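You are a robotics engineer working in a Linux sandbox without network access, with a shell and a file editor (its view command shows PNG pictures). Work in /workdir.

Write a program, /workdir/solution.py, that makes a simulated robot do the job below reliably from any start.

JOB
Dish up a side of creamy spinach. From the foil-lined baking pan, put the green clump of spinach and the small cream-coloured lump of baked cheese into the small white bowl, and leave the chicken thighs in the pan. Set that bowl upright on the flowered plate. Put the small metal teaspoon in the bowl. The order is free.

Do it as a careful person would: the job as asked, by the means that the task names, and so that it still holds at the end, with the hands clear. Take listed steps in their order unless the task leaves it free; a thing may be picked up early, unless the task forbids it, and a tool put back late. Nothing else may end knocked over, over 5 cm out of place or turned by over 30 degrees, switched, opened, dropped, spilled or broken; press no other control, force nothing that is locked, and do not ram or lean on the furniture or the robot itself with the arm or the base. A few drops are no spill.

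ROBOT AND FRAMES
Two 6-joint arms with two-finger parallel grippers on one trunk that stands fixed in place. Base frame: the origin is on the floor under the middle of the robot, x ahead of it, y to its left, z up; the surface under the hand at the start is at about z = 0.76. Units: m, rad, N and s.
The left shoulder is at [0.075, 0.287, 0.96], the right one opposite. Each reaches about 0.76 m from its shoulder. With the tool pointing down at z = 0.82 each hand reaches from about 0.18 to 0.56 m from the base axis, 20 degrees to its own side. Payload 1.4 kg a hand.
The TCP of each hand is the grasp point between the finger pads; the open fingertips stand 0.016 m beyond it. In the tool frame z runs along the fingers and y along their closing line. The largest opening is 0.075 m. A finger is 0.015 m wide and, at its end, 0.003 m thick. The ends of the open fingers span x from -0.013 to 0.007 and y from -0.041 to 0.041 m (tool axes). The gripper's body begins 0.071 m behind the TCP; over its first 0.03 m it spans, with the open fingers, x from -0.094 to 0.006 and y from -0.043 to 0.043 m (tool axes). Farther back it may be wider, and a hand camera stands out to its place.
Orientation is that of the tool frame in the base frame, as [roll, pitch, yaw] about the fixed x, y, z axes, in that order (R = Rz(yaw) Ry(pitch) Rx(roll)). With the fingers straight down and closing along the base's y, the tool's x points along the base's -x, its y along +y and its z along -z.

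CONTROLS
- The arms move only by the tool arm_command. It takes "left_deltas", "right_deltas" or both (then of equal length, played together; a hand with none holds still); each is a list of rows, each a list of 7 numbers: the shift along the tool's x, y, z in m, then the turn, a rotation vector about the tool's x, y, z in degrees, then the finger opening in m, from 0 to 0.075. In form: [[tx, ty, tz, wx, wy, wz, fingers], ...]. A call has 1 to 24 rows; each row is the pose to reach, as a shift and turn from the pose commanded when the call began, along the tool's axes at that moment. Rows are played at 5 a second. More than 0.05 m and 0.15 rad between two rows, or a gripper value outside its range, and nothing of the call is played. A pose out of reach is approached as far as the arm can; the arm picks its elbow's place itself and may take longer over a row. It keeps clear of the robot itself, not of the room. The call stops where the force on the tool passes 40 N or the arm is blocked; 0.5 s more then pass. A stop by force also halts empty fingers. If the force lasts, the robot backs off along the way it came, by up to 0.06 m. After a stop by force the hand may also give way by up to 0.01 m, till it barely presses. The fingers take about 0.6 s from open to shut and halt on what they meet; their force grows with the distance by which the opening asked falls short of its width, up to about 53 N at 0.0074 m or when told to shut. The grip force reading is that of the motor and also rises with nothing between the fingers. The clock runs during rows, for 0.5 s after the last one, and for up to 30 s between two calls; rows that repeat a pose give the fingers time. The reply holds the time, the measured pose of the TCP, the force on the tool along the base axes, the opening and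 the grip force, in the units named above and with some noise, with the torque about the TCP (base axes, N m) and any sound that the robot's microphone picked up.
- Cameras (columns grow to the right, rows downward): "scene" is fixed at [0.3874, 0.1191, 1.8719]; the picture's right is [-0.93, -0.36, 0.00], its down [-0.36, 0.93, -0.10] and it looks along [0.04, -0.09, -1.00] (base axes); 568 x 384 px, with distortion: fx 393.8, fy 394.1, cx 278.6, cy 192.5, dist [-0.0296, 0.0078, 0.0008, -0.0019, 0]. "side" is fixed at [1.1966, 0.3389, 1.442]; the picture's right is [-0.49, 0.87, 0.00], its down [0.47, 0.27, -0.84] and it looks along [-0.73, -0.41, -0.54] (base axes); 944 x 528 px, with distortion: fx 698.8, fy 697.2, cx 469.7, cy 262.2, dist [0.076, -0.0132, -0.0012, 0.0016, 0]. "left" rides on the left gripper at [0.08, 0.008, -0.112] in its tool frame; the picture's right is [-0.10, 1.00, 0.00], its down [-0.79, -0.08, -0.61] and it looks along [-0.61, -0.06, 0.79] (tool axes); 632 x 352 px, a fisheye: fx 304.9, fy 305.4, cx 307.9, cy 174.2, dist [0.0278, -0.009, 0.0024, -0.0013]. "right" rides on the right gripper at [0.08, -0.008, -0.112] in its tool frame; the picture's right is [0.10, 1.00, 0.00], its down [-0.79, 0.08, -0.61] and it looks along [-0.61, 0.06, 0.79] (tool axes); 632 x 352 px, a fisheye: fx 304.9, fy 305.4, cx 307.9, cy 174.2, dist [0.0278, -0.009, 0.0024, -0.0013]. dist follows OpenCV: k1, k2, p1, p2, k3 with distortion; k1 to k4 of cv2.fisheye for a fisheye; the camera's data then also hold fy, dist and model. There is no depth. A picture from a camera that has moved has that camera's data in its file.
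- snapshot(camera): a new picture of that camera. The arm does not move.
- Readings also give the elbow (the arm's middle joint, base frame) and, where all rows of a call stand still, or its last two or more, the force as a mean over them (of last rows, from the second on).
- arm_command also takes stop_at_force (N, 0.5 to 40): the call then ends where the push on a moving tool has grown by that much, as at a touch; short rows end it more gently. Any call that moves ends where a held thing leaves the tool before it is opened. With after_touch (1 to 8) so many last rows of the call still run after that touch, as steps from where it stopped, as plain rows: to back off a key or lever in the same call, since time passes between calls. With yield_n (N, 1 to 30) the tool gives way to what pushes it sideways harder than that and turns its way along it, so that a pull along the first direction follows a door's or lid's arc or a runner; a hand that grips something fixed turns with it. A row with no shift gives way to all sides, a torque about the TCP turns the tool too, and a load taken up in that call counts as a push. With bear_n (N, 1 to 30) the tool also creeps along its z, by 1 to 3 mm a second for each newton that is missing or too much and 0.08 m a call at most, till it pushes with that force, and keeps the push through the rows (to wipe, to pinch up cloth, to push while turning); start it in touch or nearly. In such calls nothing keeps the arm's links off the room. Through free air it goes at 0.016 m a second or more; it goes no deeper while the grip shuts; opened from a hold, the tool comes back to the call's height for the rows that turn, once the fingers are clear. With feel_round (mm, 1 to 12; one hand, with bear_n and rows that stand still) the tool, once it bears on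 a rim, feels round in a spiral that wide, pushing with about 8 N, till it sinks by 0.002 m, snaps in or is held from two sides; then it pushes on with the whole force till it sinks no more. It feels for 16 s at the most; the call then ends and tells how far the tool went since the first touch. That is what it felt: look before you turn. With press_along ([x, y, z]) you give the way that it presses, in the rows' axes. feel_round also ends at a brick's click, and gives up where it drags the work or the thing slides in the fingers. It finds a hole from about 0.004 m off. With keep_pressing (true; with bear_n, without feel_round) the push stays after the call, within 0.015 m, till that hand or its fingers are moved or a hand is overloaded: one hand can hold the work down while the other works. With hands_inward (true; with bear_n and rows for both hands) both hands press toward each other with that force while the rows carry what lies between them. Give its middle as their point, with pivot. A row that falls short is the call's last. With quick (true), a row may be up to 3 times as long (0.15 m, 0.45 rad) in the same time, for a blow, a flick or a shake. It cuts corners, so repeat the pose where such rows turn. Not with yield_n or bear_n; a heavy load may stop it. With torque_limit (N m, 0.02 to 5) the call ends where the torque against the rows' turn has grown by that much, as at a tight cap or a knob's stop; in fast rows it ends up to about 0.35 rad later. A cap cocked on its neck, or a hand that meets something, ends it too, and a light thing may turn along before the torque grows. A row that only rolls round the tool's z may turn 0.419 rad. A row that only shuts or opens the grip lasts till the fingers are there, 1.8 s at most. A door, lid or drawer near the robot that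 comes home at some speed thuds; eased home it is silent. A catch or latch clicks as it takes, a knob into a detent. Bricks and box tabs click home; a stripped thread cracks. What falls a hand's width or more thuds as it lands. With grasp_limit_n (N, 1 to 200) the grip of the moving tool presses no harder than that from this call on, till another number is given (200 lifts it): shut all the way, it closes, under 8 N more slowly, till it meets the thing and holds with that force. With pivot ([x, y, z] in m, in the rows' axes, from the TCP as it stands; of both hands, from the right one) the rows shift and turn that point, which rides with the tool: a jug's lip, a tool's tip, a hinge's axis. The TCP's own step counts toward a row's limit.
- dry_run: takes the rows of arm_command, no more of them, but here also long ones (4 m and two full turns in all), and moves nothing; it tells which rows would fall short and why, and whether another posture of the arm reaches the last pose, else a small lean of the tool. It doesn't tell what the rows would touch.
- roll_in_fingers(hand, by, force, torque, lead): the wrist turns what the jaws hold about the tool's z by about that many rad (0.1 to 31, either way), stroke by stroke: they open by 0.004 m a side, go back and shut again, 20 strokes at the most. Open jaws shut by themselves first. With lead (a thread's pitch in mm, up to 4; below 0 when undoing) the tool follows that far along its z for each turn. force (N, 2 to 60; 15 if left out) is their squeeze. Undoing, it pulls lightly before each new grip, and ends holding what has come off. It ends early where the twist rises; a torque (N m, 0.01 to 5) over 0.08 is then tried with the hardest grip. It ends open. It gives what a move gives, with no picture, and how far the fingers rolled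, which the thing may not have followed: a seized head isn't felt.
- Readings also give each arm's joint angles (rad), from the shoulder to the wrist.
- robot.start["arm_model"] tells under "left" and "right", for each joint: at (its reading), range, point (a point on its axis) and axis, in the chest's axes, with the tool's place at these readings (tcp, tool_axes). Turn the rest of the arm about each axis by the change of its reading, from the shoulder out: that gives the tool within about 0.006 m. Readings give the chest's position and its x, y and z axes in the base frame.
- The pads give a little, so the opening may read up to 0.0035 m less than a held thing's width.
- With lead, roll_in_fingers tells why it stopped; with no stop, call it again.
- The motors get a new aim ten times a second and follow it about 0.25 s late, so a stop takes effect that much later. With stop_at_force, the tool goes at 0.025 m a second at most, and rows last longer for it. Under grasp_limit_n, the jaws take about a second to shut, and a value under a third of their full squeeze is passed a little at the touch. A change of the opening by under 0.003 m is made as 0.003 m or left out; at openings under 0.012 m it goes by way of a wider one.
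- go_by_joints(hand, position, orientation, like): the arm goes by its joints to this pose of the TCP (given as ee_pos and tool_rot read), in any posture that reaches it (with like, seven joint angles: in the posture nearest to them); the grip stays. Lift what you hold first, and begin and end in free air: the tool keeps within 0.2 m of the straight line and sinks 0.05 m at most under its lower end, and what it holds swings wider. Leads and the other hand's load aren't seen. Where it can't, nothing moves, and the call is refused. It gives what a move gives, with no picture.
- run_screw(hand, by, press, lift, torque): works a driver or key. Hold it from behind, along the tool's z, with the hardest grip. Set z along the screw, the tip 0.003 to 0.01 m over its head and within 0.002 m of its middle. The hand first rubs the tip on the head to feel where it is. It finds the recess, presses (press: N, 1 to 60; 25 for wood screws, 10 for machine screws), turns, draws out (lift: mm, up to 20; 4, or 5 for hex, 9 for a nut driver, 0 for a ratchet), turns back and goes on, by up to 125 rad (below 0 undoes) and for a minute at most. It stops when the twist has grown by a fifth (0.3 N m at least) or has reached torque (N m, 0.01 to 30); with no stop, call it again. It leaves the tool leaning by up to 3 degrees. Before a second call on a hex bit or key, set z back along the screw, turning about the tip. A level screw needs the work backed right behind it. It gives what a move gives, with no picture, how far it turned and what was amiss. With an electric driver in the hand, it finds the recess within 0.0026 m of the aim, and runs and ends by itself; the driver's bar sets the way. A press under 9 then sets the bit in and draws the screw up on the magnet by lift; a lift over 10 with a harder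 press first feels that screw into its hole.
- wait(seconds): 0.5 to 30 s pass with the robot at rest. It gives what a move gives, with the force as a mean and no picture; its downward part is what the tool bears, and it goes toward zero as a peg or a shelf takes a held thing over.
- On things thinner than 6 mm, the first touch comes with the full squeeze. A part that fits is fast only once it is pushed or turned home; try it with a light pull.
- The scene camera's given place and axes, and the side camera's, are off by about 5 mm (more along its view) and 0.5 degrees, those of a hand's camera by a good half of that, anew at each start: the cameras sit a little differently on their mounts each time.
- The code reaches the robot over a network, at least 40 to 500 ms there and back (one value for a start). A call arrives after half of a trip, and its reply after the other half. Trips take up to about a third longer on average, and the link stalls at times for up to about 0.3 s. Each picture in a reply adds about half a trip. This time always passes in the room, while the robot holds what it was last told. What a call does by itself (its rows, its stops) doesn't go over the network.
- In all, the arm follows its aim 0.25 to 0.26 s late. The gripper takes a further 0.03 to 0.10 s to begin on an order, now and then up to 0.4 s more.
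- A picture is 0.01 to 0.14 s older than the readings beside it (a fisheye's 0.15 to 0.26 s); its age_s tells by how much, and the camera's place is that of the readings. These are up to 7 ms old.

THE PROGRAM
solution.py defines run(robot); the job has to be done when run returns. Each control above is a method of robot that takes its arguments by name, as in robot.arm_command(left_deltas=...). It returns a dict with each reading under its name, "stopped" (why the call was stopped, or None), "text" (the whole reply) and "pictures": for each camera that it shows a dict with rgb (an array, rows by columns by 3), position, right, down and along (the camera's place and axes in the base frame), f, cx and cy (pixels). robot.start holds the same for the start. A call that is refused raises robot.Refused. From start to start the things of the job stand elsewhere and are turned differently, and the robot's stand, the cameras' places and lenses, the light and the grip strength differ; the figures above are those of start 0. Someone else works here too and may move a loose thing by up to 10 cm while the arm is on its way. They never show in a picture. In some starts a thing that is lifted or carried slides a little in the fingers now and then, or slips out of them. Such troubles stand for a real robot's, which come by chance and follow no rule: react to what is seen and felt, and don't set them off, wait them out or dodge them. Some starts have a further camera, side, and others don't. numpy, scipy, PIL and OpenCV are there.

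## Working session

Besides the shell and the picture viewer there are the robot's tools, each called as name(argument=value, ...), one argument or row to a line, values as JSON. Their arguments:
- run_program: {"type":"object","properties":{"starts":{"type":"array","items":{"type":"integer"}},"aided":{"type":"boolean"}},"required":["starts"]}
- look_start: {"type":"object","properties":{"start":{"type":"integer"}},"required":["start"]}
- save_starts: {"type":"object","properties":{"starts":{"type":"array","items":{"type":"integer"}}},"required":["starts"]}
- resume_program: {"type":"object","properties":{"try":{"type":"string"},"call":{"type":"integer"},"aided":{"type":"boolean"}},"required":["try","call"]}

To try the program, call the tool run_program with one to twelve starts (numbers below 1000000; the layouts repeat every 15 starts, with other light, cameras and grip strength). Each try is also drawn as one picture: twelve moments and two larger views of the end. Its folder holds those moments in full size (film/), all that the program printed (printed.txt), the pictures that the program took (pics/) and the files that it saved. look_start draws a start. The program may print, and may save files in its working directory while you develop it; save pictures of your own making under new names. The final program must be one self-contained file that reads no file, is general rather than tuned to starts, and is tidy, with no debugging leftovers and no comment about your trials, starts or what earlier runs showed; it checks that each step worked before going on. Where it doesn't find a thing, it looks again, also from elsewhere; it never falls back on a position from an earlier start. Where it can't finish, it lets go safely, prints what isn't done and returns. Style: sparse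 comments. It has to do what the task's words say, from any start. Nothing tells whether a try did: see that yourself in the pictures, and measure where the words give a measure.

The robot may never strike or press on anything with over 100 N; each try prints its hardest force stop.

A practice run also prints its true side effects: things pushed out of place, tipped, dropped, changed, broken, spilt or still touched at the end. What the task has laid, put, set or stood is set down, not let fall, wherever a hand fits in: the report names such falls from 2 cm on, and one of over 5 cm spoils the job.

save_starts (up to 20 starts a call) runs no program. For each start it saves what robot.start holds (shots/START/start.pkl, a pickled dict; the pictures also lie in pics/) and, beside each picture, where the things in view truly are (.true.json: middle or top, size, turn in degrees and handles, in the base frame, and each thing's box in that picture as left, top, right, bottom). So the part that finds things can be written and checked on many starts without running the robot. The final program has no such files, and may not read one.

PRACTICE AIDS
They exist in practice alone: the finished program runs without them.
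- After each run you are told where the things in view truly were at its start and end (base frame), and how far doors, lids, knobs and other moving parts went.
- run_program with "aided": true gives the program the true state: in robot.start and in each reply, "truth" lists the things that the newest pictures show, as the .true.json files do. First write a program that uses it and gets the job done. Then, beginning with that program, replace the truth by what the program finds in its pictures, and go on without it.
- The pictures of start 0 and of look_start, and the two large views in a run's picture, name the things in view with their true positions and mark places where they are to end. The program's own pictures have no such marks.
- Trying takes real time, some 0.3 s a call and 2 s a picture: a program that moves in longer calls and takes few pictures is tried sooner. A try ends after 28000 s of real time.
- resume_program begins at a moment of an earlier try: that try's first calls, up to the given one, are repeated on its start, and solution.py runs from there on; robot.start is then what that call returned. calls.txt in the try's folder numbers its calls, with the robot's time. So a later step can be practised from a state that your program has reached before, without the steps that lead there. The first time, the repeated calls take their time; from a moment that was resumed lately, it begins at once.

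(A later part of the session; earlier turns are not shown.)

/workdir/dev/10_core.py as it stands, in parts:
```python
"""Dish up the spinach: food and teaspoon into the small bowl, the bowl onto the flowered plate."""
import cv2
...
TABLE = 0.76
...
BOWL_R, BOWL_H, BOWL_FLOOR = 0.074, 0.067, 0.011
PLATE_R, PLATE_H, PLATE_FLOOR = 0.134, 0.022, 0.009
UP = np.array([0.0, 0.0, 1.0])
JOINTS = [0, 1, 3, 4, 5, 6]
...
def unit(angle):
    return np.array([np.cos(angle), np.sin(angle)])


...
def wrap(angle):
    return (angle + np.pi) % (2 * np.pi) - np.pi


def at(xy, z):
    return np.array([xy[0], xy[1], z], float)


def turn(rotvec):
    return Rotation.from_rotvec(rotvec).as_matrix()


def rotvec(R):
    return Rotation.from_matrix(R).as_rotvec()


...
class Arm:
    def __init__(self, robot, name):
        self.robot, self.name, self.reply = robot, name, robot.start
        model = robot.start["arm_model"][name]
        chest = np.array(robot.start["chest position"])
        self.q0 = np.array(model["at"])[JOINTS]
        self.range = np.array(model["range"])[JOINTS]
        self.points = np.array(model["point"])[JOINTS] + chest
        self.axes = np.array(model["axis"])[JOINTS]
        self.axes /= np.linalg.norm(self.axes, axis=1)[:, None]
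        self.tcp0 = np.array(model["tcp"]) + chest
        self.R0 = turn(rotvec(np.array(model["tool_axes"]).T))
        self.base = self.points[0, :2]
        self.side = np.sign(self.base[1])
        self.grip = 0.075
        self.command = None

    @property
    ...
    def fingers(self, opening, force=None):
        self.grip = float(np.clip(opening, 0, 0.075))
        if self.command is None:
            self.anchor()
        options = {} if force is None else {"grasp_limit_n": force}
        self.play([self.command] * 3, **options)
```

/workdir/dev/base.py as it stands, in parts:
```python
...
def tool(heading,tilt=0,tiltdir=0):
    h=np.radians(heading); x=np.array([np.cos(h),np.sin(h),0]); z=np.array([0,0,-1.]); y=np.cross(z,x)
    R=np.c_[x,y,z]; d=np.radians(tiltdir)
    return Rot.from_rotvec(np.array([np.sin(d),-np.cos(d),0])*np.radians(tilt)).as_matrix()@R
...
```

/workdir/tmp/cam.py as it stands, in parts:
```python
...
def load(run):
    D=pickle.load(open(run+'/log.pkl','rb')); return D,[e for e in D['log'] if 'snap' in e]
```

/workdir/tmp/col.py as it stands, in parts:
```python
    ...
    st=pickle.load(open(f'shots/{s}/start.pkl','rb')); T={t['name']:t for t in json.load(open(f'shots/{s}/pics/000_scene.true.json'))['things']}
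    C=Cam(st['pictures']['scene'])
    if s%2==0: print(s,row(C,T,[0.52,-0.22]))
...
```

View /workdir/tmp/v.png

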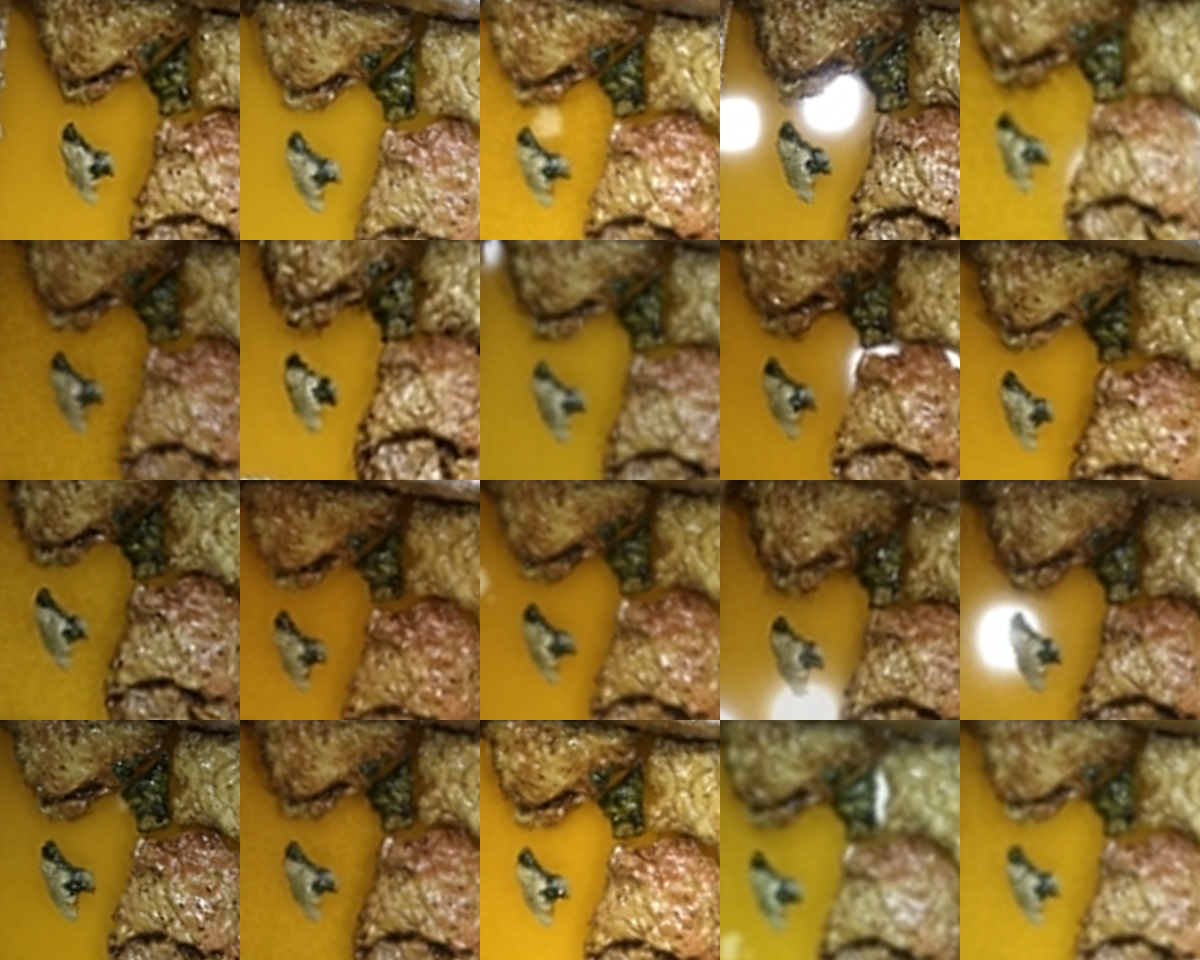

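```bash
cd /workdir; cat > dev/20_vision.py <<'E'


def blur(image, sigma):
    return cv2.GaussianBlur(image.astype(np.float32), (0, 0), sigma)


def ramp(value, low, high):
    return np.clip((value - low) / (high - low), 0, 1)


def disc(radius):
    size = 2 * int(round(radius)) + 1
    return cv2.getStructuringElement(cv2.MORPH_ELLIPSE, (size, size))


def spread(mask, radius):
    """Grow a mask by so many pixels, or shrink it by a negative number."""
    if radius < 0:
        return ndimage.distance_transform_edt(mask) > -radius
    return ndimage.distance_transform_edt(~mask) <= radius if mask.any() else mask


def correlate(image, kernel):
    return cv2.filter2D(image.astype(np.float32), -1, kernel.astype(np.float32), borderType=cv2.BORDER_CONSTANT)


def peak(score):
    return np.array(np.unravel_index(np.argmax(score), score.shape))


def finger_edges(side, opening):
    """The outer and the inner outline of a finger as its camera sees them, in tool axes."""
    z = np.array([14, 9, 4, -2, -10, -20, -30, -40, -64])
    thick = np.array([2.8, 4.3, 5.2, 6.6, 8.1, 12.2, 16.2, 20.3, 27])
    outer = np.c_[np.full(9, 6), side * thick, z]
    inner = np.array([[4, 0, 14.5], [-3, 0, 14.5], [-7.5, 0, 11], [-13, 0, 4], [-18.5, 0, -2], [-23.5, 0, -10.5],
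                      [-50, 0, -42], [-90, 0, -66], [6, 0, -66]])
    return [edge * 1e-3 + [0, side * opening / 2, 0] for edge in (outer, inner)]


class View:
    """A picture with its camera."""

    def __init__(self, picture, arm=None):
        self.rgb, self.arm = picture["rgb"], arm
        self.pos = np.array(picture["position"], float)
        self.R = turn(rotvec(np.c_[picture["right"], picture["down"], picture["along"]]))
        self.f = np.array([picture["f"], picture.get("fy", picture["f"])])
        self.centre = np.array([picture["cx"], picture["cy"]])
        self.dist = np.r_[picture.get("dist", []), np.zeros(5)]
        self.fisheye = picture.get("model") == "fisheye"
        self.clear = np.ones(self.rgb.shape[:2], np.uint8)
        if arm is not None:
            self.tcp, self.tool, self.opening = arm.pos, arm.rot, arm.width
            self.pos = self.pos + self.tool @ arm.mount
            self.hide_hand()

    def project(self, points):
        v = (np.asarray(points, float) - self.pos) @ self.R
        k = self.dist
        if self.fisheye:
            r = np.hypot(v[..., 0], v[..., 1]) + 1e-9
            t = np.arctan2(r, v[..., 2])
            t = np.minimum(t, 1.6)
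            bent = t * (1 + t**2 * (k[0] + t**2 * (k[1] + t**2 * (k[2] + t**2 * k[3]))))
            return v[..., :2] * (bent / r)[..., None] * self.f + self.centre
        x, y = np.moveaxis(np.clip(v[..., :2] / np.maximum(v[..., 2:], 1e-3), -1.3, 1.3), -1, 0)
        r2 = x * x + y * y
        g = 1 + r2 * (k[0] + r2 * (k[1] + r2 * k[4]))
        bent = [x * g + 2 * k[2] * x * y + k[3] * (r2 + 2 * x * x), y * g + k[2] * (r2 + 2 * y * y) + 2 * k[3] * x * y]
        return np.stack(bent, -1) * self.f + self.centre

    def hide_hand(self):
        body = np.array([[x, y, z] for x in (-0.094, 0.008) for y in np.linspace(-0.05, 0.05, 7) for z in (-0.066, -0.12)])
        for part in [body] + [np.vstack(finger_edges(side, self.opening)) for side in (-1, 1)]:
            cv2.fillConvexPoly(self.clear, cv2.convexHull(np.int32(self.project(self.tcp + part @ self.tool.T))), 0)
        self.clear = cv2.erode(self.clear, disc(5))

    def mount_error(self):
        """Where the hand camera sits against its given place, from the outlines of the fingers."""
        light = np.log(blur(self.rgb.max(axis=2), 0.8) + 12)
        spots, normals = [], []
        for side in (-1, 1):
            outer, inner = finger_edges(side, self.opening)
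            for edge, sign in ((outer[:8], side), (inner[2:6], -side), (np.array([inner[0], outer[0]]), side)):
                for a, b in zip(edge, edge[1:]):
                    ends = self.project(self.tcp + np.array([a, b]) @ self.tool.T)
                    way = (ends[1] - ends[0]) / np.linalg.norm(ends[1] - ends[0])
                    for share in (0.125, 0.375, 0.625, 0.875):
                        spots.append(self.tcp + self.tool @ (a + share * (b - a)))
                        normals.append(sign * np.array([way[1], -way[0]]))
        spots, normals, best = np.array(spots), 1.5 * np.array(normals), np.zeros(3)
        for step, n in ((0.001, 9), (0.0003, 4)):
            shifts = best + step * np.mgrid[-n:n + 1, -n:n + 1, -n:n + 1].reshape(3, -1).T
            uv = self.project(spots - (shifts @ self.tool.T)[:, None])
            outside, inside = (ndimage.map_coordinates(light, (uv + s * normals).T[::-1], order=1).T for s in (1, -1))
            score = np.tanh(1.5 * (outside - inside)).mean(axis=1) - 1500 * (shifts**2).sum(axis=1)
            best = shifts[np.argmax(score)]
        return best, score.max()


class Chart:
    """A view laid onto a level plane; rows run along x and columns along y."""

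    def __init__(self, view, centre, half, z, res):
        self.view, self.z, self.res = view, z, res
        half = np.broadcast_to(half, 2)
        self.origin = np.asarray(centre)[:2] - half
        self.xy = self.origin + res * np.moveaxis(np.indices(np.int32(2 * half / res) + 1), 0, -1)
        uv = view.project(np.dstack([self.xy, np.full(self.xy.shape[:2], z)])).astype(np.float32)
        self.rgb = cv2.remap(view.rgb, uv, None, cv2.INTER_LINEAR, borderMode=cv2.BORDER_REPLICATE).astype(np.float32)
        self.seen = cv2.remap(view.clear, uv, None, cv2.INTER_NEAREST) > 0

    def place(self, pixel):
        return self.origin + self.res * np.asarray(pixel)

    def sample(self, image, xy, outside=0.0):
        pixels = np.moveaxis((np.asarray(xy) - self.origin) / self.res, -1, 0)
        return ndimage.map_coordinates(image.astype(np.float32), pixels, order=1, cval=outside)

    def distance(self, xy):
        return np.linalg.norm(self.xy - np.asarray(xy)[:2], axis=2)

    def tones(self, sigma):
        """Log brightness, green against red, and green against blue."""
        r, g, b = np.moveaxis(np.log(blur(self.rgb, sigma / self.res) + 4), 2, 0)
        return r, g - r, g - b


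def find_rings(chart, radius, count=1, signed=True):
    """Centres of bright discs of this radius, best first, each with the share of its edge that shows."""
    blue = np.log(blur(chart.rgb[..., 2], 1.0) + 10)
    gx, gy = np.gradient(blue)
    weight = spread(chart.seen, -2) / (np.hypot(gx, gy) + 0.012)
    gx, gy = gx * weight, gy * weight
    n = int(1.1 * radius / chart.res) + 3
    x, y = np.mgrid[-n:n + 1, -n:n + 1] * chart.res
    r = np.hypot(x, y) + 1e-9
    ring = np.exp(-0.5 * ((r - radius) / max(chart.res, 0.015 * radius)) ** 2)
    ring /= ring.sum()
    x, y = x / r, y / r
    aligned = correlate(gx * gx - gy * gy, ring * (x * x - y * y)) + correlate(2 * gx * gy, ring * 2 * x * y)
    score = 0.5 * (aligned - correlate(gx, ring * x) - correlate(gy, ring * y)) if signed else aligned
    score /= np.maximum(correlate(chart.seen, ring), 0.6)
    found = []
    for _ in range(count):
        pixel = peak(score)
        found.append((chart.place(pixel), float(score[tuple(pixel)])))
        score[chart.distance(found[-1][0]) < 0.6 * radius] = -1
    return found


def fit_ring(view, centre, radius, z):
    """The middle of a rim of known radius, with its height from its size in the picture."""
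    chart = Chart(view, centre, 1.35 * radius, z, 0.001)
    blue = np.log(blur(chart.rgb[..., 2], 1.0) + 10)
    ways = unit(np.linspace(0, 2 * np.pi, 120, endpoint=False)).T
    fitted, rng = radius, np.random.default_rng(0)
    radii = radius + np.arange(-0.012, 0.012, 0.0005)
    spots = centre + ways[:, None] * radii[:, None]
    fall = -np.gradient(chart.sample(blue, spots), axis=1) * (chart.sample(spread(chart.seen, -3), spots) > 0.99)
    rows = np.nonzero(fall.max(axis=1) > 0.004)[0]
    edge = spots[rows, fall[rows].argmax(axis=1)]
    if len(edge) < 30:
        return at(centre, z)
    A, b = np.c_[2 * edge, np.ones(len(edge))], (edge**2).sum(axis=1)
    most = None
    for pick in rng.integers(len(edge), size=(200, 3)):
        s = np.linalg.lstsq(A[pick], b[pick], rcond=None)[0]
        r = np.sqrt(max(s[2] + s[:2] @ s[:2], 0))
        near = np.abs(np.linalg.norm(edge - s[:2], axis=1) - r) < 0.0012
        if abs(r / radius - 1) < 0.1 and (most is None or near.sum() > most.sum()):
            most = near
    if most is None or most.sum() < 45:
        return at(centre, z)
    s = np.linalg.lstsq(A[most], b[most], rcond=None)[0]
    fitted = np.sqrt(s[2] + s[:2] @ s[:2])
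    if view.arm is None:
        return at(s[:2], z)
    return view.pos + (at(s[:2], z) - view.pos) * radius / fitted


def find_bowl(view, near=WORK_MIDDLE, reach=WORK_HALF, z=TABLE + BOWL_H):
    chart = Chart(view, near, np.add(reach, BOWL_R + 0.01), z, 0.002)
    light, _, yellow = chart.tones(0.002)
    white = np.percentile(light[chart.seen], 75) if chart.seen.any() else 0
    for centre, score in find_rings(chart, BOWL_R, 3):
        wall = chart.seen & (np.abs(chart.distance(centre) - 0.8 * BOWL_R) < 0.008)
        if score > 0.2 and wall.any() and np.median(light[wall]) > white - 0.7 and np.median(yellow[wall]) < 0.3:
            return fit_ring(view, centre, BOWL_R, z)
    return None


def find_plate(view, near=WORK_MIDDLE, reach=WORK_HALF):
    """The plate whose border carries a dark pattern."""
    chart = Chart(view, near, np.add(reach, PLATE_R + 0.01), TABLE + PLATE_H, 0.0025)
    light = chart.tones(0.001)[0]
    marks = cv2.morphologyEx(light, cv2.MORPH_BLACKHAT, disc(4)) > 0.1
    for centre, score in find_rings(chart, PLATE_R, 3):
        border = chart.seen & (np.abs(chart.distance(centre) - 0.8 * PLATE_R) < 0.014)
        if score > 0.15 and border.any() and marks[border].mean() > 0.12:
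            return centre
    return None


def spoon_parts(along, across):
    """Masks of the teaspoon's head and handle, and of the bare table round it."""
    oval = np.hypot((along - 0.047) / 0.023, across / 0.0145)
    handle = [(np.abs(along - middle) < 0.014) & (np.abs(across) < 0.0025) for middle in (-0.053, -0.023, 0.007)]
    beside = [(np.abs(along + 0.028) < 0.042) & (np.abs(across - s * 0.012) < 0.004) for s in (-1, 1)]
    ends = [(np.abs(along - s * 0.083) < 0.005) & (np.abs(across) < 0.008) for s in (-1, 1)]
    halo = (oval > 1.4) & (oval < 1.8) & (along > 0.035)
    return [oval < 0.95] + handle, beside + ends + [halo]


def find_spoon(view, near=WORK_MIDDLE, reach=WORK_HALF, z=TABLE + 0.007):
    """The teaspoon's middle, the bearing of its head, and how well it shows."""
    def search(chart, angles):
        light = chart.tones(0.0008)[0]
        ground = cv2.morphologyEx(blur(light, 0.002 / chart.res), cv2.MORPH_CLOSE, disc(0.007 / chart.res))
        rough = np.sqrt(blur((light - blur(light, 0.003 / chart.res)) ** 2, 0.002 / chart.res))
        wide = cv2.morphologyEx(light, cv2.MORPH_CLOSE, disc(0.017 / chart.res))
        thin = ramp(np.abs(light - ground), 0.03, 0.2) * chart.seen
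        blob = ramp(rough, 0.02, 0.08) * ramp(blur(wide - light, 0.002 / chart.res), 0.08, 0.3) * chart.seen
        n = int(0.092 / chart.res)
        x, y = np.mgrid[-n:n + 1, -n:n + 1] * chart.res
        best = None
        for angle in angles:
            c, s = unit(angle)
            metal, bare = spoon_parts(x * c + y * s, y * c - x * s)
            def mean(image, part):
                return correlate(image, part) / np.maximum(correlate(chart.seen, part), 0.6 * part.sum())
            on = [mean(blob, metal[0])] + [mean(thin, part) for part in metal[1:]]
            off = [mean(thin, part) for part in bare]
            score = 0.4 * np.min(on, axis=0) + 0.3 * on[0] + 0.3 * np.mean(on[1:], axis=0)
            score -= 0.7 * np.mean(off, axis=0) + 0.2 * np.max(off, axis=0)
            if best is None or score.max() > best[2]:
                best = chart.place(peak(score)), angle, float(score.max())
        return best

    centre, angle, _ = search(Chart(view, near, np.add(reach, 0.09), z, 0.002), np.radians(np.arange(0, 360, 7.5)))
    found = search(Chart(view, centre, 0.11, z, 0.001), angle + np.radians(np.arange(-6, 7, 2)))
    return found if found[2] > SPOON_SCORE else None


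def find_mill(view):
    """The foot of the tall brown thing, which the hands must go round."""
    votes = []
    for height in (0.03, 0.07, 0.11, 0.15):
        chart = Chart(view, WORK_MIDDLE, WORK_HALF, TABLE + height, 0.004)
        light, green, yellow = chart.tones(0.003)
        brown = ramp(np.median(green) - green, 0.15, 0.3) * ramp(yellow - np.median(yellow), -0.1, 0.05)
        brown *= ramp(np.percentile(light, 80) - light, 0.1, 0.35) * ramp(yellow - np.median(yellow), 1.1, 0.8)
        votes.append(correlate(brown * chart.seen, disc(5) / disc(5).sum()))
    score = np.mean(votes, axis=0) + np.min(votes, axis=0)
    return (chart.place(peak(score)), score.max()) if score.max() > 0.9 else None
E
python3 - <<'E'
s=open('/workdir/dev/10_core.py').read()
s=s.replace("UP = np.array","WORK_MIDDLE, WORK_HALF = np.array([0.56, 0.0]), np.array([0.36, 0.46])\nSPOON_SCORE = 0.0\nUP = np.array",1)
s=s.replace("        self.grip = 0.075\n","        self.grip = 0.075\n        self.mount = np.zeros(3)\n",1)
open('/workdir/dev/10_core.py','w').write(s)
E
cat > tmp/lib.py <<'E'
import pickle,json,time,sys,types
src=''.join(open(f'/workdir/dev/{f}').read() for f in ('10_core.py','20_vision.py','25_food.py','30_task.py') if __import__('os').path.exists(f'/workdir/dev/{f}'))
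exec(compile(src,'sol','exec'),globals())
np.set_printoptions(precision=3,suppress=True,linewidth=190)
def shot(s):
    st=pickle.load(open(f'/workdir/shots/{s}/start.pkl','rb')); T={}
    for c in st['pictures']: T.update({t['name']:t for t in json.load(open(f'/workdir/shots/{s}/pics/000_{c}.true.json'))['things']})
    return st,T
def fake(st): return types.SimpleNamespace(start=st,Refused=Exception)
def show(ims,n,name='v'):
    ims=[np.uint8(np.clip(i,0,255)) if i.ndim==3 else np.uint8(np.clip(np.dstack([i]*3)*255.,0,255)) for i in ims]
    h=max(i.shape[0] for i in ims);w=max(i.shape[1] for i in ims)
    ims=[np.pad(i,((0,h-i.shape[0]),(0,w-i.shape[1]),(0,0))) for i in ims]
    while len(ims)%n: ims.append(ims[0]*0)
    cv2.imwrite(f'/workdir/tmp/{name}.png',np.vstack([np.hstack(ims[i:i+n]) for i in range(0,len(ims),n)])[...,::-1])
E
cat > tmp/e1.py <<'E'
import sys; sys.path.insert(0,'tmp')
from lib import *
def err(f,t): return None if f is None else np.round((np.array(f)[:2]-t['centre'][:2])*1e3)
for s in range(20):
    st,T=shot(s); v=View(st['pictures']['scene']); t0=time.time()
    b=find_bowl(v);p=find_plate(v);t1=time.time();sp=find_spoon(v);t2=time.time();m=find_mill(v)
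    out=[s,'bowl',err(b,T['small bowl']),'plate',err(p,T['flowered plate']),'spoon',sp and (err(sp[0],T['teaspoon']),round(np.degrees(wrap(sp[1]-np.radians(T['teaspoon']['yaw'])))),round(sp[2],2)),'mill',m and (err(m[0],T['pepper mill']),round(float(m[1]),2))]
    for h in('left','right'):
        a=Arm(fake(st),h); e,sc=View(st['pictures'][h],a).mount_error(); out+=[h[0],np.round(e*1e3,1),round(sc,2)]
    print(*[str(o).replace('array','') for o in out],round(t1-t0,1),round(t2-t1,1))
E
python3 tmp/e1.py
```

```text
0 bowl [10. -0.] plate [13. -1.] spoon (([ 18., 718.]), -35, 0.78) mill (([10.,  5.]), 1.61) l [0.  0.7 1.3] 0.82 r [ 1.   1.3 -0.7] 0.8 0.4 16.7
1 bowl [ -1. -11.] plate [ 2. -9.] spoon (([102., 579.]), -173, 0.68) mill (([6., 5.]), 1.92) l [-3.  -2.3 -1. ] 0.77 r [-4.   0.6  4.6] 0.78 0.2 15.7
2 bowl [-8. -3.] plate [-8. -0.] spoon (([ -62., -216.]), 48, 0.6) mill (([0., 9.]), 1.79) l [ 4.3 -0.7 -1.9] 0.85 r [-0.7 -0.3  0.8] 0.85 0.2 15.3
3 bowl [7. 1.] plate [ 9. -0.] spoon (([ 6., -1.]), 2, 0.86) mill (([  6., -11.]), 1.26) l [-1.   0.3 -0.3] 0.76 r [ 3.   0.3 -2.3] 0.85 0.2 15.2
4 bowl [-9.  8.] plate [-7.  9.] spoon (([-8.,  8.]), 0, 0.59) mill (([-16.,   1.]), 1.13) l [3.  1.6 3.7] 0.72 r [-1.3  0.7 -4.7] 0.84 0.2 15.6
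5 bowl [2. 6.] plate [2. 9.] spoon (([5., 6.]), 4, 0.81) mill (([ 8., 21.]), 1.78) l [ 3.   2.  -2.6] 0.73 r [ 3.  -1.  -2.7] 0.77 0.2 15.1
6 bowl [-1. 11.] plate [-0. 11.] spoon (([ 2., 13.]), 2, 0.8) mill (([4., 9.]), 1.39) l [1.6 3.3 0.1] 0.72 r [ 0.7  2.3 -1. ] 0.83 0.2 15.1
7 bowl [ 4. -1.] plate [10.  1.] spoon (([ 7., -3.]), 0, 0.8) mill (([ 4., -1.]), 1.44) l [-2.  -0.7 -0.3] 0.79 r [ 1.3  0.6 -4. ] 0.81 0.2 16.6
8 bowl [-3.  4.] plate [-3.  6.] spoon (([-2.,  4.]), 0, 0.79) mill (([272., 467.]), 1.35) l [0.3 1.  1.1] 0.74 r [ 5.   0.6 -3. ] 0.77 0.3 16.5
9 bowl [-4. -6.] plate [-5. -5.] spoon (([-8., -8.]), -3, 0.85) mill (([222., 455.]), 1.12) l [-0.7  0.   0.7] 0.78 r [-1.   0.3 -1. ] 0.85 0.2 15.6
10 bowl [-8. 10.] plate [-7. 13.] spoon (([-9., 10.]), -1, 0.9) mill (([-8., 23.]), 1.74) l [ 3.   2.  -2.3] 0.74 r [-1.3  0.  -0.4] 0.79 0.2 15.0
11 bowl [-10.  -7.] plate [-9. -6.] spoon (([-14.,  -6.]), -4, 0.72) mill (([-4.,  9.]), 1.8) l [1.7 2.  1.3] 0.76 r [ 2.3 -2.7 -1.2] 0.85 0.3 14.7
12 bowl [-5. -1.] plate [-5. -1.] spoon (([ 2., -3.]), 2, 0.66) mill (([ 0., 11.]), 1.79) l [-0.3  1.   0.2] 0.77 r [ 2.7 -2.  -1.1] 0.81 0.2 15.0
13 bowl [ 2. -7.] plate [ 1. -9.] spoon (([ 0., -8.]), -2, 0.9) mill (([  0., -13.]), 1.39) l [-4.   1.  -2.4] 0.75 r [-0.3  1.  -1.7] 0.87 0.2 14.6
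14 bowl [ 3. -1.] plate [-1.  1.] spoon (([ 2., -0.]), -1, 0.88) mill (([ 4., -7.]), 1.2) l [ 0.3 -3.   0.8] 0.77 r [2.3 0.  3. ] 0.8 0.2 14.4
15 bowl [-6.  2.] plate [-7.  4.] spoon (([-2., 80.]), 96, 0.51) mill (([ 2., 13.]), 1.85) l [ 3.  -2.3  0.1] 0.82 r [2.3 1.7 0.1] 0.83 0.2 15.2
16 bowl [-1.  1.] plate [-0.  1.] spoon (([102., 591.]), -176, 0.69) mill (([2., 5.]), 1.63) l [ 1.   4.  -0.7] 0.8 r [ 1.  -0.3 -0.3] 0.86 0.2 15.6
17 bowl [-6. -0.] plate [-11.   2.] spoon (([ 555., -114.]), -98, 0.69) mill (([ 0., 17.]), 1.82) l [ 1.3  0.  -0.3] 0.9 r [ 0.  -1.3 -1. ] 0.86 0.2 15.5
18 bowl [-12.  -6.] plate [-11.  -3.] spoon (([-9., -9.]), 2, 0.76) mill (([-10.,  -7.]), 1.21) l [-2.  -1.7 -1. ] 0.85 r [ 4.   2.  -2.7] 0.83 0.2 15.1
19 bowl [ 0. -1.] plate [0. 1.] spoon (([101., 708.]), -155, 0.59) mill (([0., 9.]), 1.42) l [ 1.   1.6 -1.9] 0.77 r [ 4.3 -0.3 -3.9] 0.77 0.2 15.2
```

```bash
cd /workdir; python3 - <<'E'
s=open('dev/20_vision.py').read()
s=s[:s.index('def spoon_parts')]
s+='''def spoon_parts():
    """Sample spots on the teaspoon's head and handle, and on the bare table round it, from its head's middle."""
    def patch(along, across):
        return np.array([(a, b) for a in np.arange(*along) for b in across]) * 1e-3

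    rim = unit(np.linspace(0, 2 * np.pi, 16, endpoint=False)).T * [0.023, 0.0145]
    metal = [np.vstack([0.3 * rim, 0.6 * rim, 0.85 * rim])]
    metal += [patch((first, first + 28, 3), (-1.5, 0, 1.5)) for first in (-114, -84, -54)]
    bare = [patch((-115, -35, 5), (s * 10, s * 14)) for s in (-1, 1)]
    bare += [patch((-138, -125, 3), (-5, 0, 5)), 1.55 * rim[rim[:, 0] > -0.015]]
    return metal, bare


def find_spoon(view, near=WORK_MIDDLE, reach=WORK_HALF, z=TABLE + 0.007, avoid=()):
    """The teaspoon's middle, the bearing of its head, and how well it shows."""
    chart = Chart(view, near, np.add(reach, 0.09), z, 0.00125)
    light, green, yellow = chart.tones(0.0008)
    ground = cv2.morphologyEx(blur(light, 1.6), cv2.MORPH_CLOSE, disc(6))
    wide = cv2.morphologyEx(blur(light, 1.6), cv2.MORPH_CLOSE, np.ones((31, 31), np.uint8))
    rough = np.sqrt(blur((light - blur(light, 2.4)) ** 2, 1.6))
    grey = ramp(np.abs(blur(green, 2) - np.median(green[chart.seen])), 0.16, 0.08) * chart.seen
    thin = ramp(np.abs(light - ground), 0.03, 0.2) * chart.seen
    blob = ramp(rough, 0.02, 0.07) * ramp(blur(wide - light, 1.6), 0.08, 0.3) * grey
    heads = blur(blob, 6) * (np.abs(chart.xy - near[:2]) < np.add(reach, 0.05)).all(axis=2)
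    for centre, radius in avoid:
        heads[chart.distance(centre) < radius] = 0
    tops = np.argwhere((heads == ndimage.maximum_filter(heads, 15)) & (heads > 0.2))
    tops = tops[np.argsort(-heads[tuple(tops.T)])][:150]
    metal, bare = spoon_parts()

    def best(head, step, n, angles):
        spots = head + step * np.mgrid[-n:n + 1, -n:n + 1].reshape(2, -1).T
        c, s = unit(angles)[:, :, None]

        def mean(image, part):
            xy = np.stack([c * part[:, 0] - s * part[:, 1], s * part[:, 0] + c * part[:, 1]], -1) + spots[:, None, None]
            return chart.sample(image, xy).sum(-1) / np.maximum(chart.sample(chart.seen, xy).sum(-1), 0.6 * len(part))

        on = [mean(blob, metal[0])] + [mean(thin, part) for part in metal[1:]]
        off = [mean(thin, part) for part in bare]
        score = 0.4 * np.min(on, axis=0) + 0.3 * on[0] + 0.3 * np.mean(on[1:], axis=0)
        score -= 0.7 * np.mean(off, axis=0) + 0.4 * np.max(off, axis=0)
        i, j = peak(score)
        return float(score[i, j]), spots[i], angles[j]

    rough_fits = [best(chart.place(top), 0, 0, np.radians(np.arange(0, 360, 2.0))) for top in tops]
    fits = [best(head, 0.0015, 5, angle + np.radians(np.arange(-8, 9, 1.0)))
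            for _, head, angle in sorted(rough_fits, key=lambda fit: -fit[0])[:8]]
    score, head, angle = max(fits, key=lambda fit: fit[0], default=(0, None, None))
    return (head - 0.047 * unit(angle), angle, score) if score > SPOON_SCORE else None


def find_pan(view):
    """The corners of the rectangle that holds sauce and chicken."""
    chart = Chart(view, WORK_MIDDLE, WORK_HALF + 0.1, TABLE + 0.012, 0.004)
    _, green, yellow = chart.tones(0.003)
    yellow -= np.median(yellow[chart.seen])
    food = (yellow > 0.35) & (green > np.median(green[chart.seen]) - 0.4) & chart.seen
    labels, count = ndimage.label(spread(spread(food, 3), -3))
    sauce = np.bincount(labels[food & (yellow > 1.2)], minlength=count + 2)[1:]
    if sauce.max() * chart.res**2 < 0.003:
        return None
    return cv2.boxPoints(cv2.minAreaRect(np.float32(chart.xy[labels == sauce.argmax() + 1])))


def depth_in(polygon, xy):
    """How far places lie inside a convex polygon; negative outside."""
    edges = np.roll(polygon, -1, axis=0) - polygon
    normals = edges[:, ::-1] * [1, -1] / np.linalg.norm(edges, axis=1)[:, None]
    normals *= np.sign(((polygon.mean(axis=0) - polygon) * normals).sum(axis=1))[:, None]
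    return (np.asarray(xy)[..., :2] @ normals.T - (polygon * normals).sum(axis=1)).min(axis=-1)


def find_mill(view, pan):
    """The foot of the tall brown thing that the hands must go round."""
    votes = []
    for height in (0.03, 0.07, 0.11, 0.15):
        chart = Chart(view, WORK_MIDDLE, WORK_HALF, TABLE + height, 0.004)
        light, green, yellow = chart.tones(0.003)
        brown = ramp(np.median(green) - green, 0.15, 0.3) * ramp(yellow - np.median(yellow), -0.1, 0.05)
        brown *= ramp(np.percentile(light, 80) - light, 0.1, 0.35) * ramp(yellow - np.median(yellow), 1.1, 0.8)
        votes.append(correlate(brown * chart.seen, disc(5) / disc(5).sum()))
    score = np.mean(votes, axis=0) + np.min(votes, axis=0)
    if pan is not None:
        score[depth_in(pan, chart.xy) > -0.05] = 0
    return chart.place(peak(score)) if score.max() > 0.7 else None
'''
s=s.replace("    fitted, rng = radius, np.random.default_rng(0)\n","    rng = np.random.default_rng(0)\n")
open('dev/20_vision.py','w').write(s)
E
cat > dev/25_food.py <<'E'


class Food:
    """Sorts a chart into leaf, cream and open ground, and gathers the pieces of side dish in it."""

    def __init__(self, view, near, reach, z):
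        self.chart = chart = Chart(view, near, reach, z, 0.001 if view.arm else 0.0015)
        light, green, yellow = chart.tones(0.001)
        seen = chart.seen
        pale = seen & (yellow < 0.35) & (light > np.percentile(light[seen], 50))
        yellow -= np.clip(np.median(yellow[pale]), -0.05, 0.15) if pale.any() else 0.08
        sauce = seen & (yellow > 1.15) & (green < -0.03)
        if sauce.sum() * chart.res**2 > 0.002:
            lit = np.percentile(light[sauce], 80)
            green -= np.median(green[sauce & (light > lit - 0.25)]) + 0.23
        else:
            lit = np.percentile(light[seen], 70)
            green -= np.median(green[pale]) if pale.any() else 0
        light -= lit
        self.light, self.green, self.yellow = light, green, yellow
        self.leaf = seen & (light < -0.5) & (green > -0.1) & (yellow > 0.05) & (green + 0.25 * yellow > 0.075)
        self.cream = seen & (light < 0) & (green > -0.06) & (green + 0.25 * yellow > 0.04) & (yellow > 0.12) & ~self.leaf
        self.pieces = self.gather()

    def gather(self):
        chart, mm = self.chart, 0.001 / self.chart.res
        leafy = blur(self.leaf, 1.5 * mm) > 0.4
        either = blur(self.leaf | self.cream, 1.5 * mm) > 0.5
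        pieces = []
        for kind, mask in (("spinach", leafy), ("cheese", either)):
            mask = ndimage.binary_fill_holes(mask)
            labels, count = ndimage.label(spread(mask, -4.5 * mm))
            for label, box in enumerate(ndimage.find_objects(labels), 1):
                box = tuple(slice(max(s.start - int(25 * mm), 0), s.stop + int(25 * mm)) for s in box)
                own = spread(labels[box] == label, 6 * mm) & mask[box]
                area = own.sum() / mm**2
                if not 250 < area < 2200:
                    continue
                spots = chart.xy[box][own]
                length = max(cv2.minAreaRect(np.float32(spots))[1])
                around = spread(own, 7 * mm) & ~spread(own, 3 * mm)
                leaf = self.leaf[box][own].mean()
                pieces.append(dict(kind=kind, centre=spots.mean(axis=0), spots=spots, area=area, leaf=leaf, length=length,
                                   light=np.mean(self.light[box][own]), green=np.mean(self.green[box][own]), yellow=np.mean(self.yellow[box][own]),
                                   ring=np.mean(self.light[box][around]), cut=1 - chart.seen[box][around].mean()))
        return pieces
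E
cat > tmp/e2.py <<'E'
import sys; sys.path.insert(0,'tmp')
from lib import *
def err(f,t): return None if f is None else np.round((np.array(f)[:2]-t['centre'][:2])*1e3)
NAMES={'spinach':'spinach clump','cheese':'lump of baked cheese with spinach'}
def desc(F,T):
    out=[]
    for p in F.pieces:
        w=[k[:3] for k,n in NAMES.items() if np.linalg.norm(p['centre']-T[n]['centre'][:2])<0.025]
        out.append(f"{p['kind'][0]}:{w[0] if w else np.round(p['centre'],2)} a{p['area']:.0f} lf{p['leaf']:.2f} L{p['length']*1e3:.0f} l{p['light']:.2f} g{p['green']:.2f} y{p['yellow']:.2f}")
    return ' | '.join(out)
if __name__=='__main__':
  for s in range(20):
    st,T=shot(s); v=View(st['pictures']['scene']); t0=time.time()
    pan=find_pan(v); sp=find_spoon(v);t2=time.time();m=find_mill(v,pan)
    print(s,'spoon',sp and (err(sp[0],T['teaspoon']).tolist(),round(np.degrees(wrap(sp[1]-np.radians(T['teaspoon']['yaw'])))),round(sp[2],2)),'mill',err(m,T['pepper mill']),'pan',np.sort(np.linalg.norm(pan[1:3]-pan[:2],axis=1)),round(t2-t0,1))
    if s%2==0: print('    ',desc(Food(v,WORK_MIDDLE,WORK_HALF,0.777),T))
E
python3 tmp/e2.py
```

```text
0 spoon ([10.0, -1.0], 0, 0.77) mill [10.  5.] pan [0.241 0.399] 1.2
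     s:spi a821 lf0.96 L42 l-1.11 g0.00 y0.78 | c:che a814 lf0.39 L39 l-0.50 g0.00 y0.41 | c:spi a799 lf0.98 L40 l-1.11 g0.01 y0.76
1 spoon ([567.0, -133.0], -80, 0.64) mill [6. 5.] pan [0.243 0.401] 1.1
2 spoon ([51.0, 341.0], -13, 0.51) mill [0. 9.] pan [0.238 0.394] 1.1
     s:spi a803 lf0.96 L40 l-1.10 g0.01 y0.65 | c:che a747 lf0.40 L38 l-0.51 g0.01 y0.36 | c:spi a774 lf0.98 L38 l-1.10 g0.01 y0.63 | c:[0.62 0.24] a392 lf0.00 L29 l-0.10 g-0.04 y0.39
3 spoon ([8.0, -2.0], 1, 0.88) mill [  6. -11.] pan [0.243 0.399] 1.2
4 spoon ([-12.0, -1.0], 0, 0.62) mill [-16.   1.] pan [0.244 0.395] 1.1
     s:spi a796 lf0.95 L38 l-0.98 g-0.00 y0.56 | c:che a628 lf0.39 L35 l-0.48 g-0.01 y0.36 | c:spi a810 lf0.93 L33 l-0.96 g-0.00 y0.54
5 spoon ([2.0, 5.0], 3, 0.86) mill [ 8. 21.] pan [0.242 0.396] 1.0
6 spoon ([-0.0, 13.0], -1, 0.82) mill [4. 9.] pan [0.245 0.396] 1.2
     s:spi a718 lf0.96 L34 l-1.03 g0.00 y0.61 | c:che a788 lf0.28 L36 l-0.44 g0.00 y0.41 | c:spi a749 lf0.92 L41 l-1.00 g0.00 y0.58 | c:[0.67 0.28] a322 lf0.00 L23 l-0.07 g-0.04 y0.36 | c:[0.71 0.28] a288 lf0.00 L26 l-0.13 g-0.03 y0.36 | c:[0.73 0.27] a932 lf0.00 L44 l-0.10 g-0.03 y0.33
7 spoon ([8.0, -3.0], 0, 0.82) mill [ 4. -1.] pan [0.24  0.398] 1.0
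8 spoon ([-1.0, 4.0], 2, 0.8) mill [-4. -5.] pan [0.244 0.395] 1.0
     s:spi a752 lf0.96 L36 l-1.06 g0.00 y0.60 | c:che a770 lf0.36 L37 l-0.48 g0.01 y0.41 | c:spi a767 lf0.94 L34 l-1.05 g0.00 y0.58 | c:[0.72 0.31] a994 lf0.00 L43 l-0.06 g-0.04 y0.38
9 spoon ([-5.0, -10.0], -4, 0.86) mill None pan [0.238 0.391] 1.1
10 spoon ([-9.0, 10.0], 0, 0.88) mill [-8. 23.] pan [0.241 0.394] 1.2
     s:spi a837 lf0.97 L35 l-1.20 g0.01 y0.72 | c:[0.2  0.05] a288 lf0.59 L33 l-1.81 g0.04 y0.23 | c:[0.34 0.31] a513 lf0.00 L30 l-0.50 g0.01 y0.16 | c:che a857 lf0.39 L39 l-0.52 g0.02 y0.48 | c:spi a801 lf1.00 L42 l-1.20 g0.01 y0.71 | c:[0.65 0.32] a346 lf0.00 L22 l-0.05 g-0.04 y0.47 | c:[0.72 0.32] a1863 lf0.00 L57 l-0.10 g-0.04 y0.42
11 spoon ([-17.0, -5.0], -4, 0.74) mill [-4.  9.] pan [0.239 0.392] 0.9
12 spoon ([5.0, -2.0], 3, 0.71) mill [ 0. 11.] pan [0.241 0.395] 0.9
     s:spi a875 lf0.96 L37 l-1.09 g0.01 y0.70 | c:[0.29 0.38] a1462 lf0.00 L51 l-0.64 g0.01 y0.13 | c:[0.35 0.25] a1424 lf0.00 L53 l-0.46 g0.00 y0.16 | c:[0.38 0.26] a261 lf0.00 L20 l-0.48 g-0.01 y0.20 | c:che a794 lf0.36 L38 l-0.50 g0.02 y0.44 | c:spi a824 lf1.00 L34 l-1.08 g0.01 y0.69 | c:[0.66 0.31] a680 lf0.00 L37 l-0.08 g-0.04 y0.51 | c:[0.7  0.32] a556 lf0.00 L35 l-0.10 g-0.03 y0.42 | c:[0.72 0.3 ] a1618 lf0.00 L56 l-0.11 g-0.03 y0.44
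13 spoon ([-0.0, -8.0], -2, 0.92) mill [  0. -13.] pan [0.242 0.393] 1.1
14 spoon ([3.0, 1.0], -1, 0.87) mill [ 4. -7.] pan [0.237 0.387] 1.1
     s:spi a691 lf0.96 L35 l-1.08 g-0.00 y0.60 | c:che a659 lf0.20 L36 l-0.38 g0.02 y0.27 | c:spi a684 lf0.96 L33 l-1.07 g-0.00 y0.58
15 spoon ([-10.0, 7.0], 3, 0.6) mill [ 2. 13.] pan [0.241 0.394] 1.0
16 spoon ([203.0, 498.0], 155, 0.54) mill [2. 5.] pan [0.24  0.394] 1.2
     s:spi a788 lf0.95 L35 l-1.10 g0.00 y0.66 | c:che a826 lf0.37 L40 l-0.48 g0.02 y0.42 | c:spi a742 lf1.00 L33 l-1.09 g0.01 y0.64 | c:[0.68 0.25] a1091 lf0.00 L44 l-0.04 g-0.04 y0.40
17 spoon ([54.0, 336.0], -16, 0.72) mill [ 0. 17.] pan [0.238 0.391] 1.0
18 spoon ([-10.0, -7.0], 1, 0.85) mill [-10.  -7.] pan [0.238 0.391] 1.1
     s:spi a801 lf0.97 L37 l-0.92 g0.02 y0.47 | c:che a684 lf0.32 L35 l-0.46 g-0.01 y0.39 | c:spi a839 lf0.94 L39 l-0.92 g0.02 y0.46
19 spoon ([-86.0, 260.0], 9, 0.68) mill [0. 9.] pan [0.239 0.392] 1.0
```

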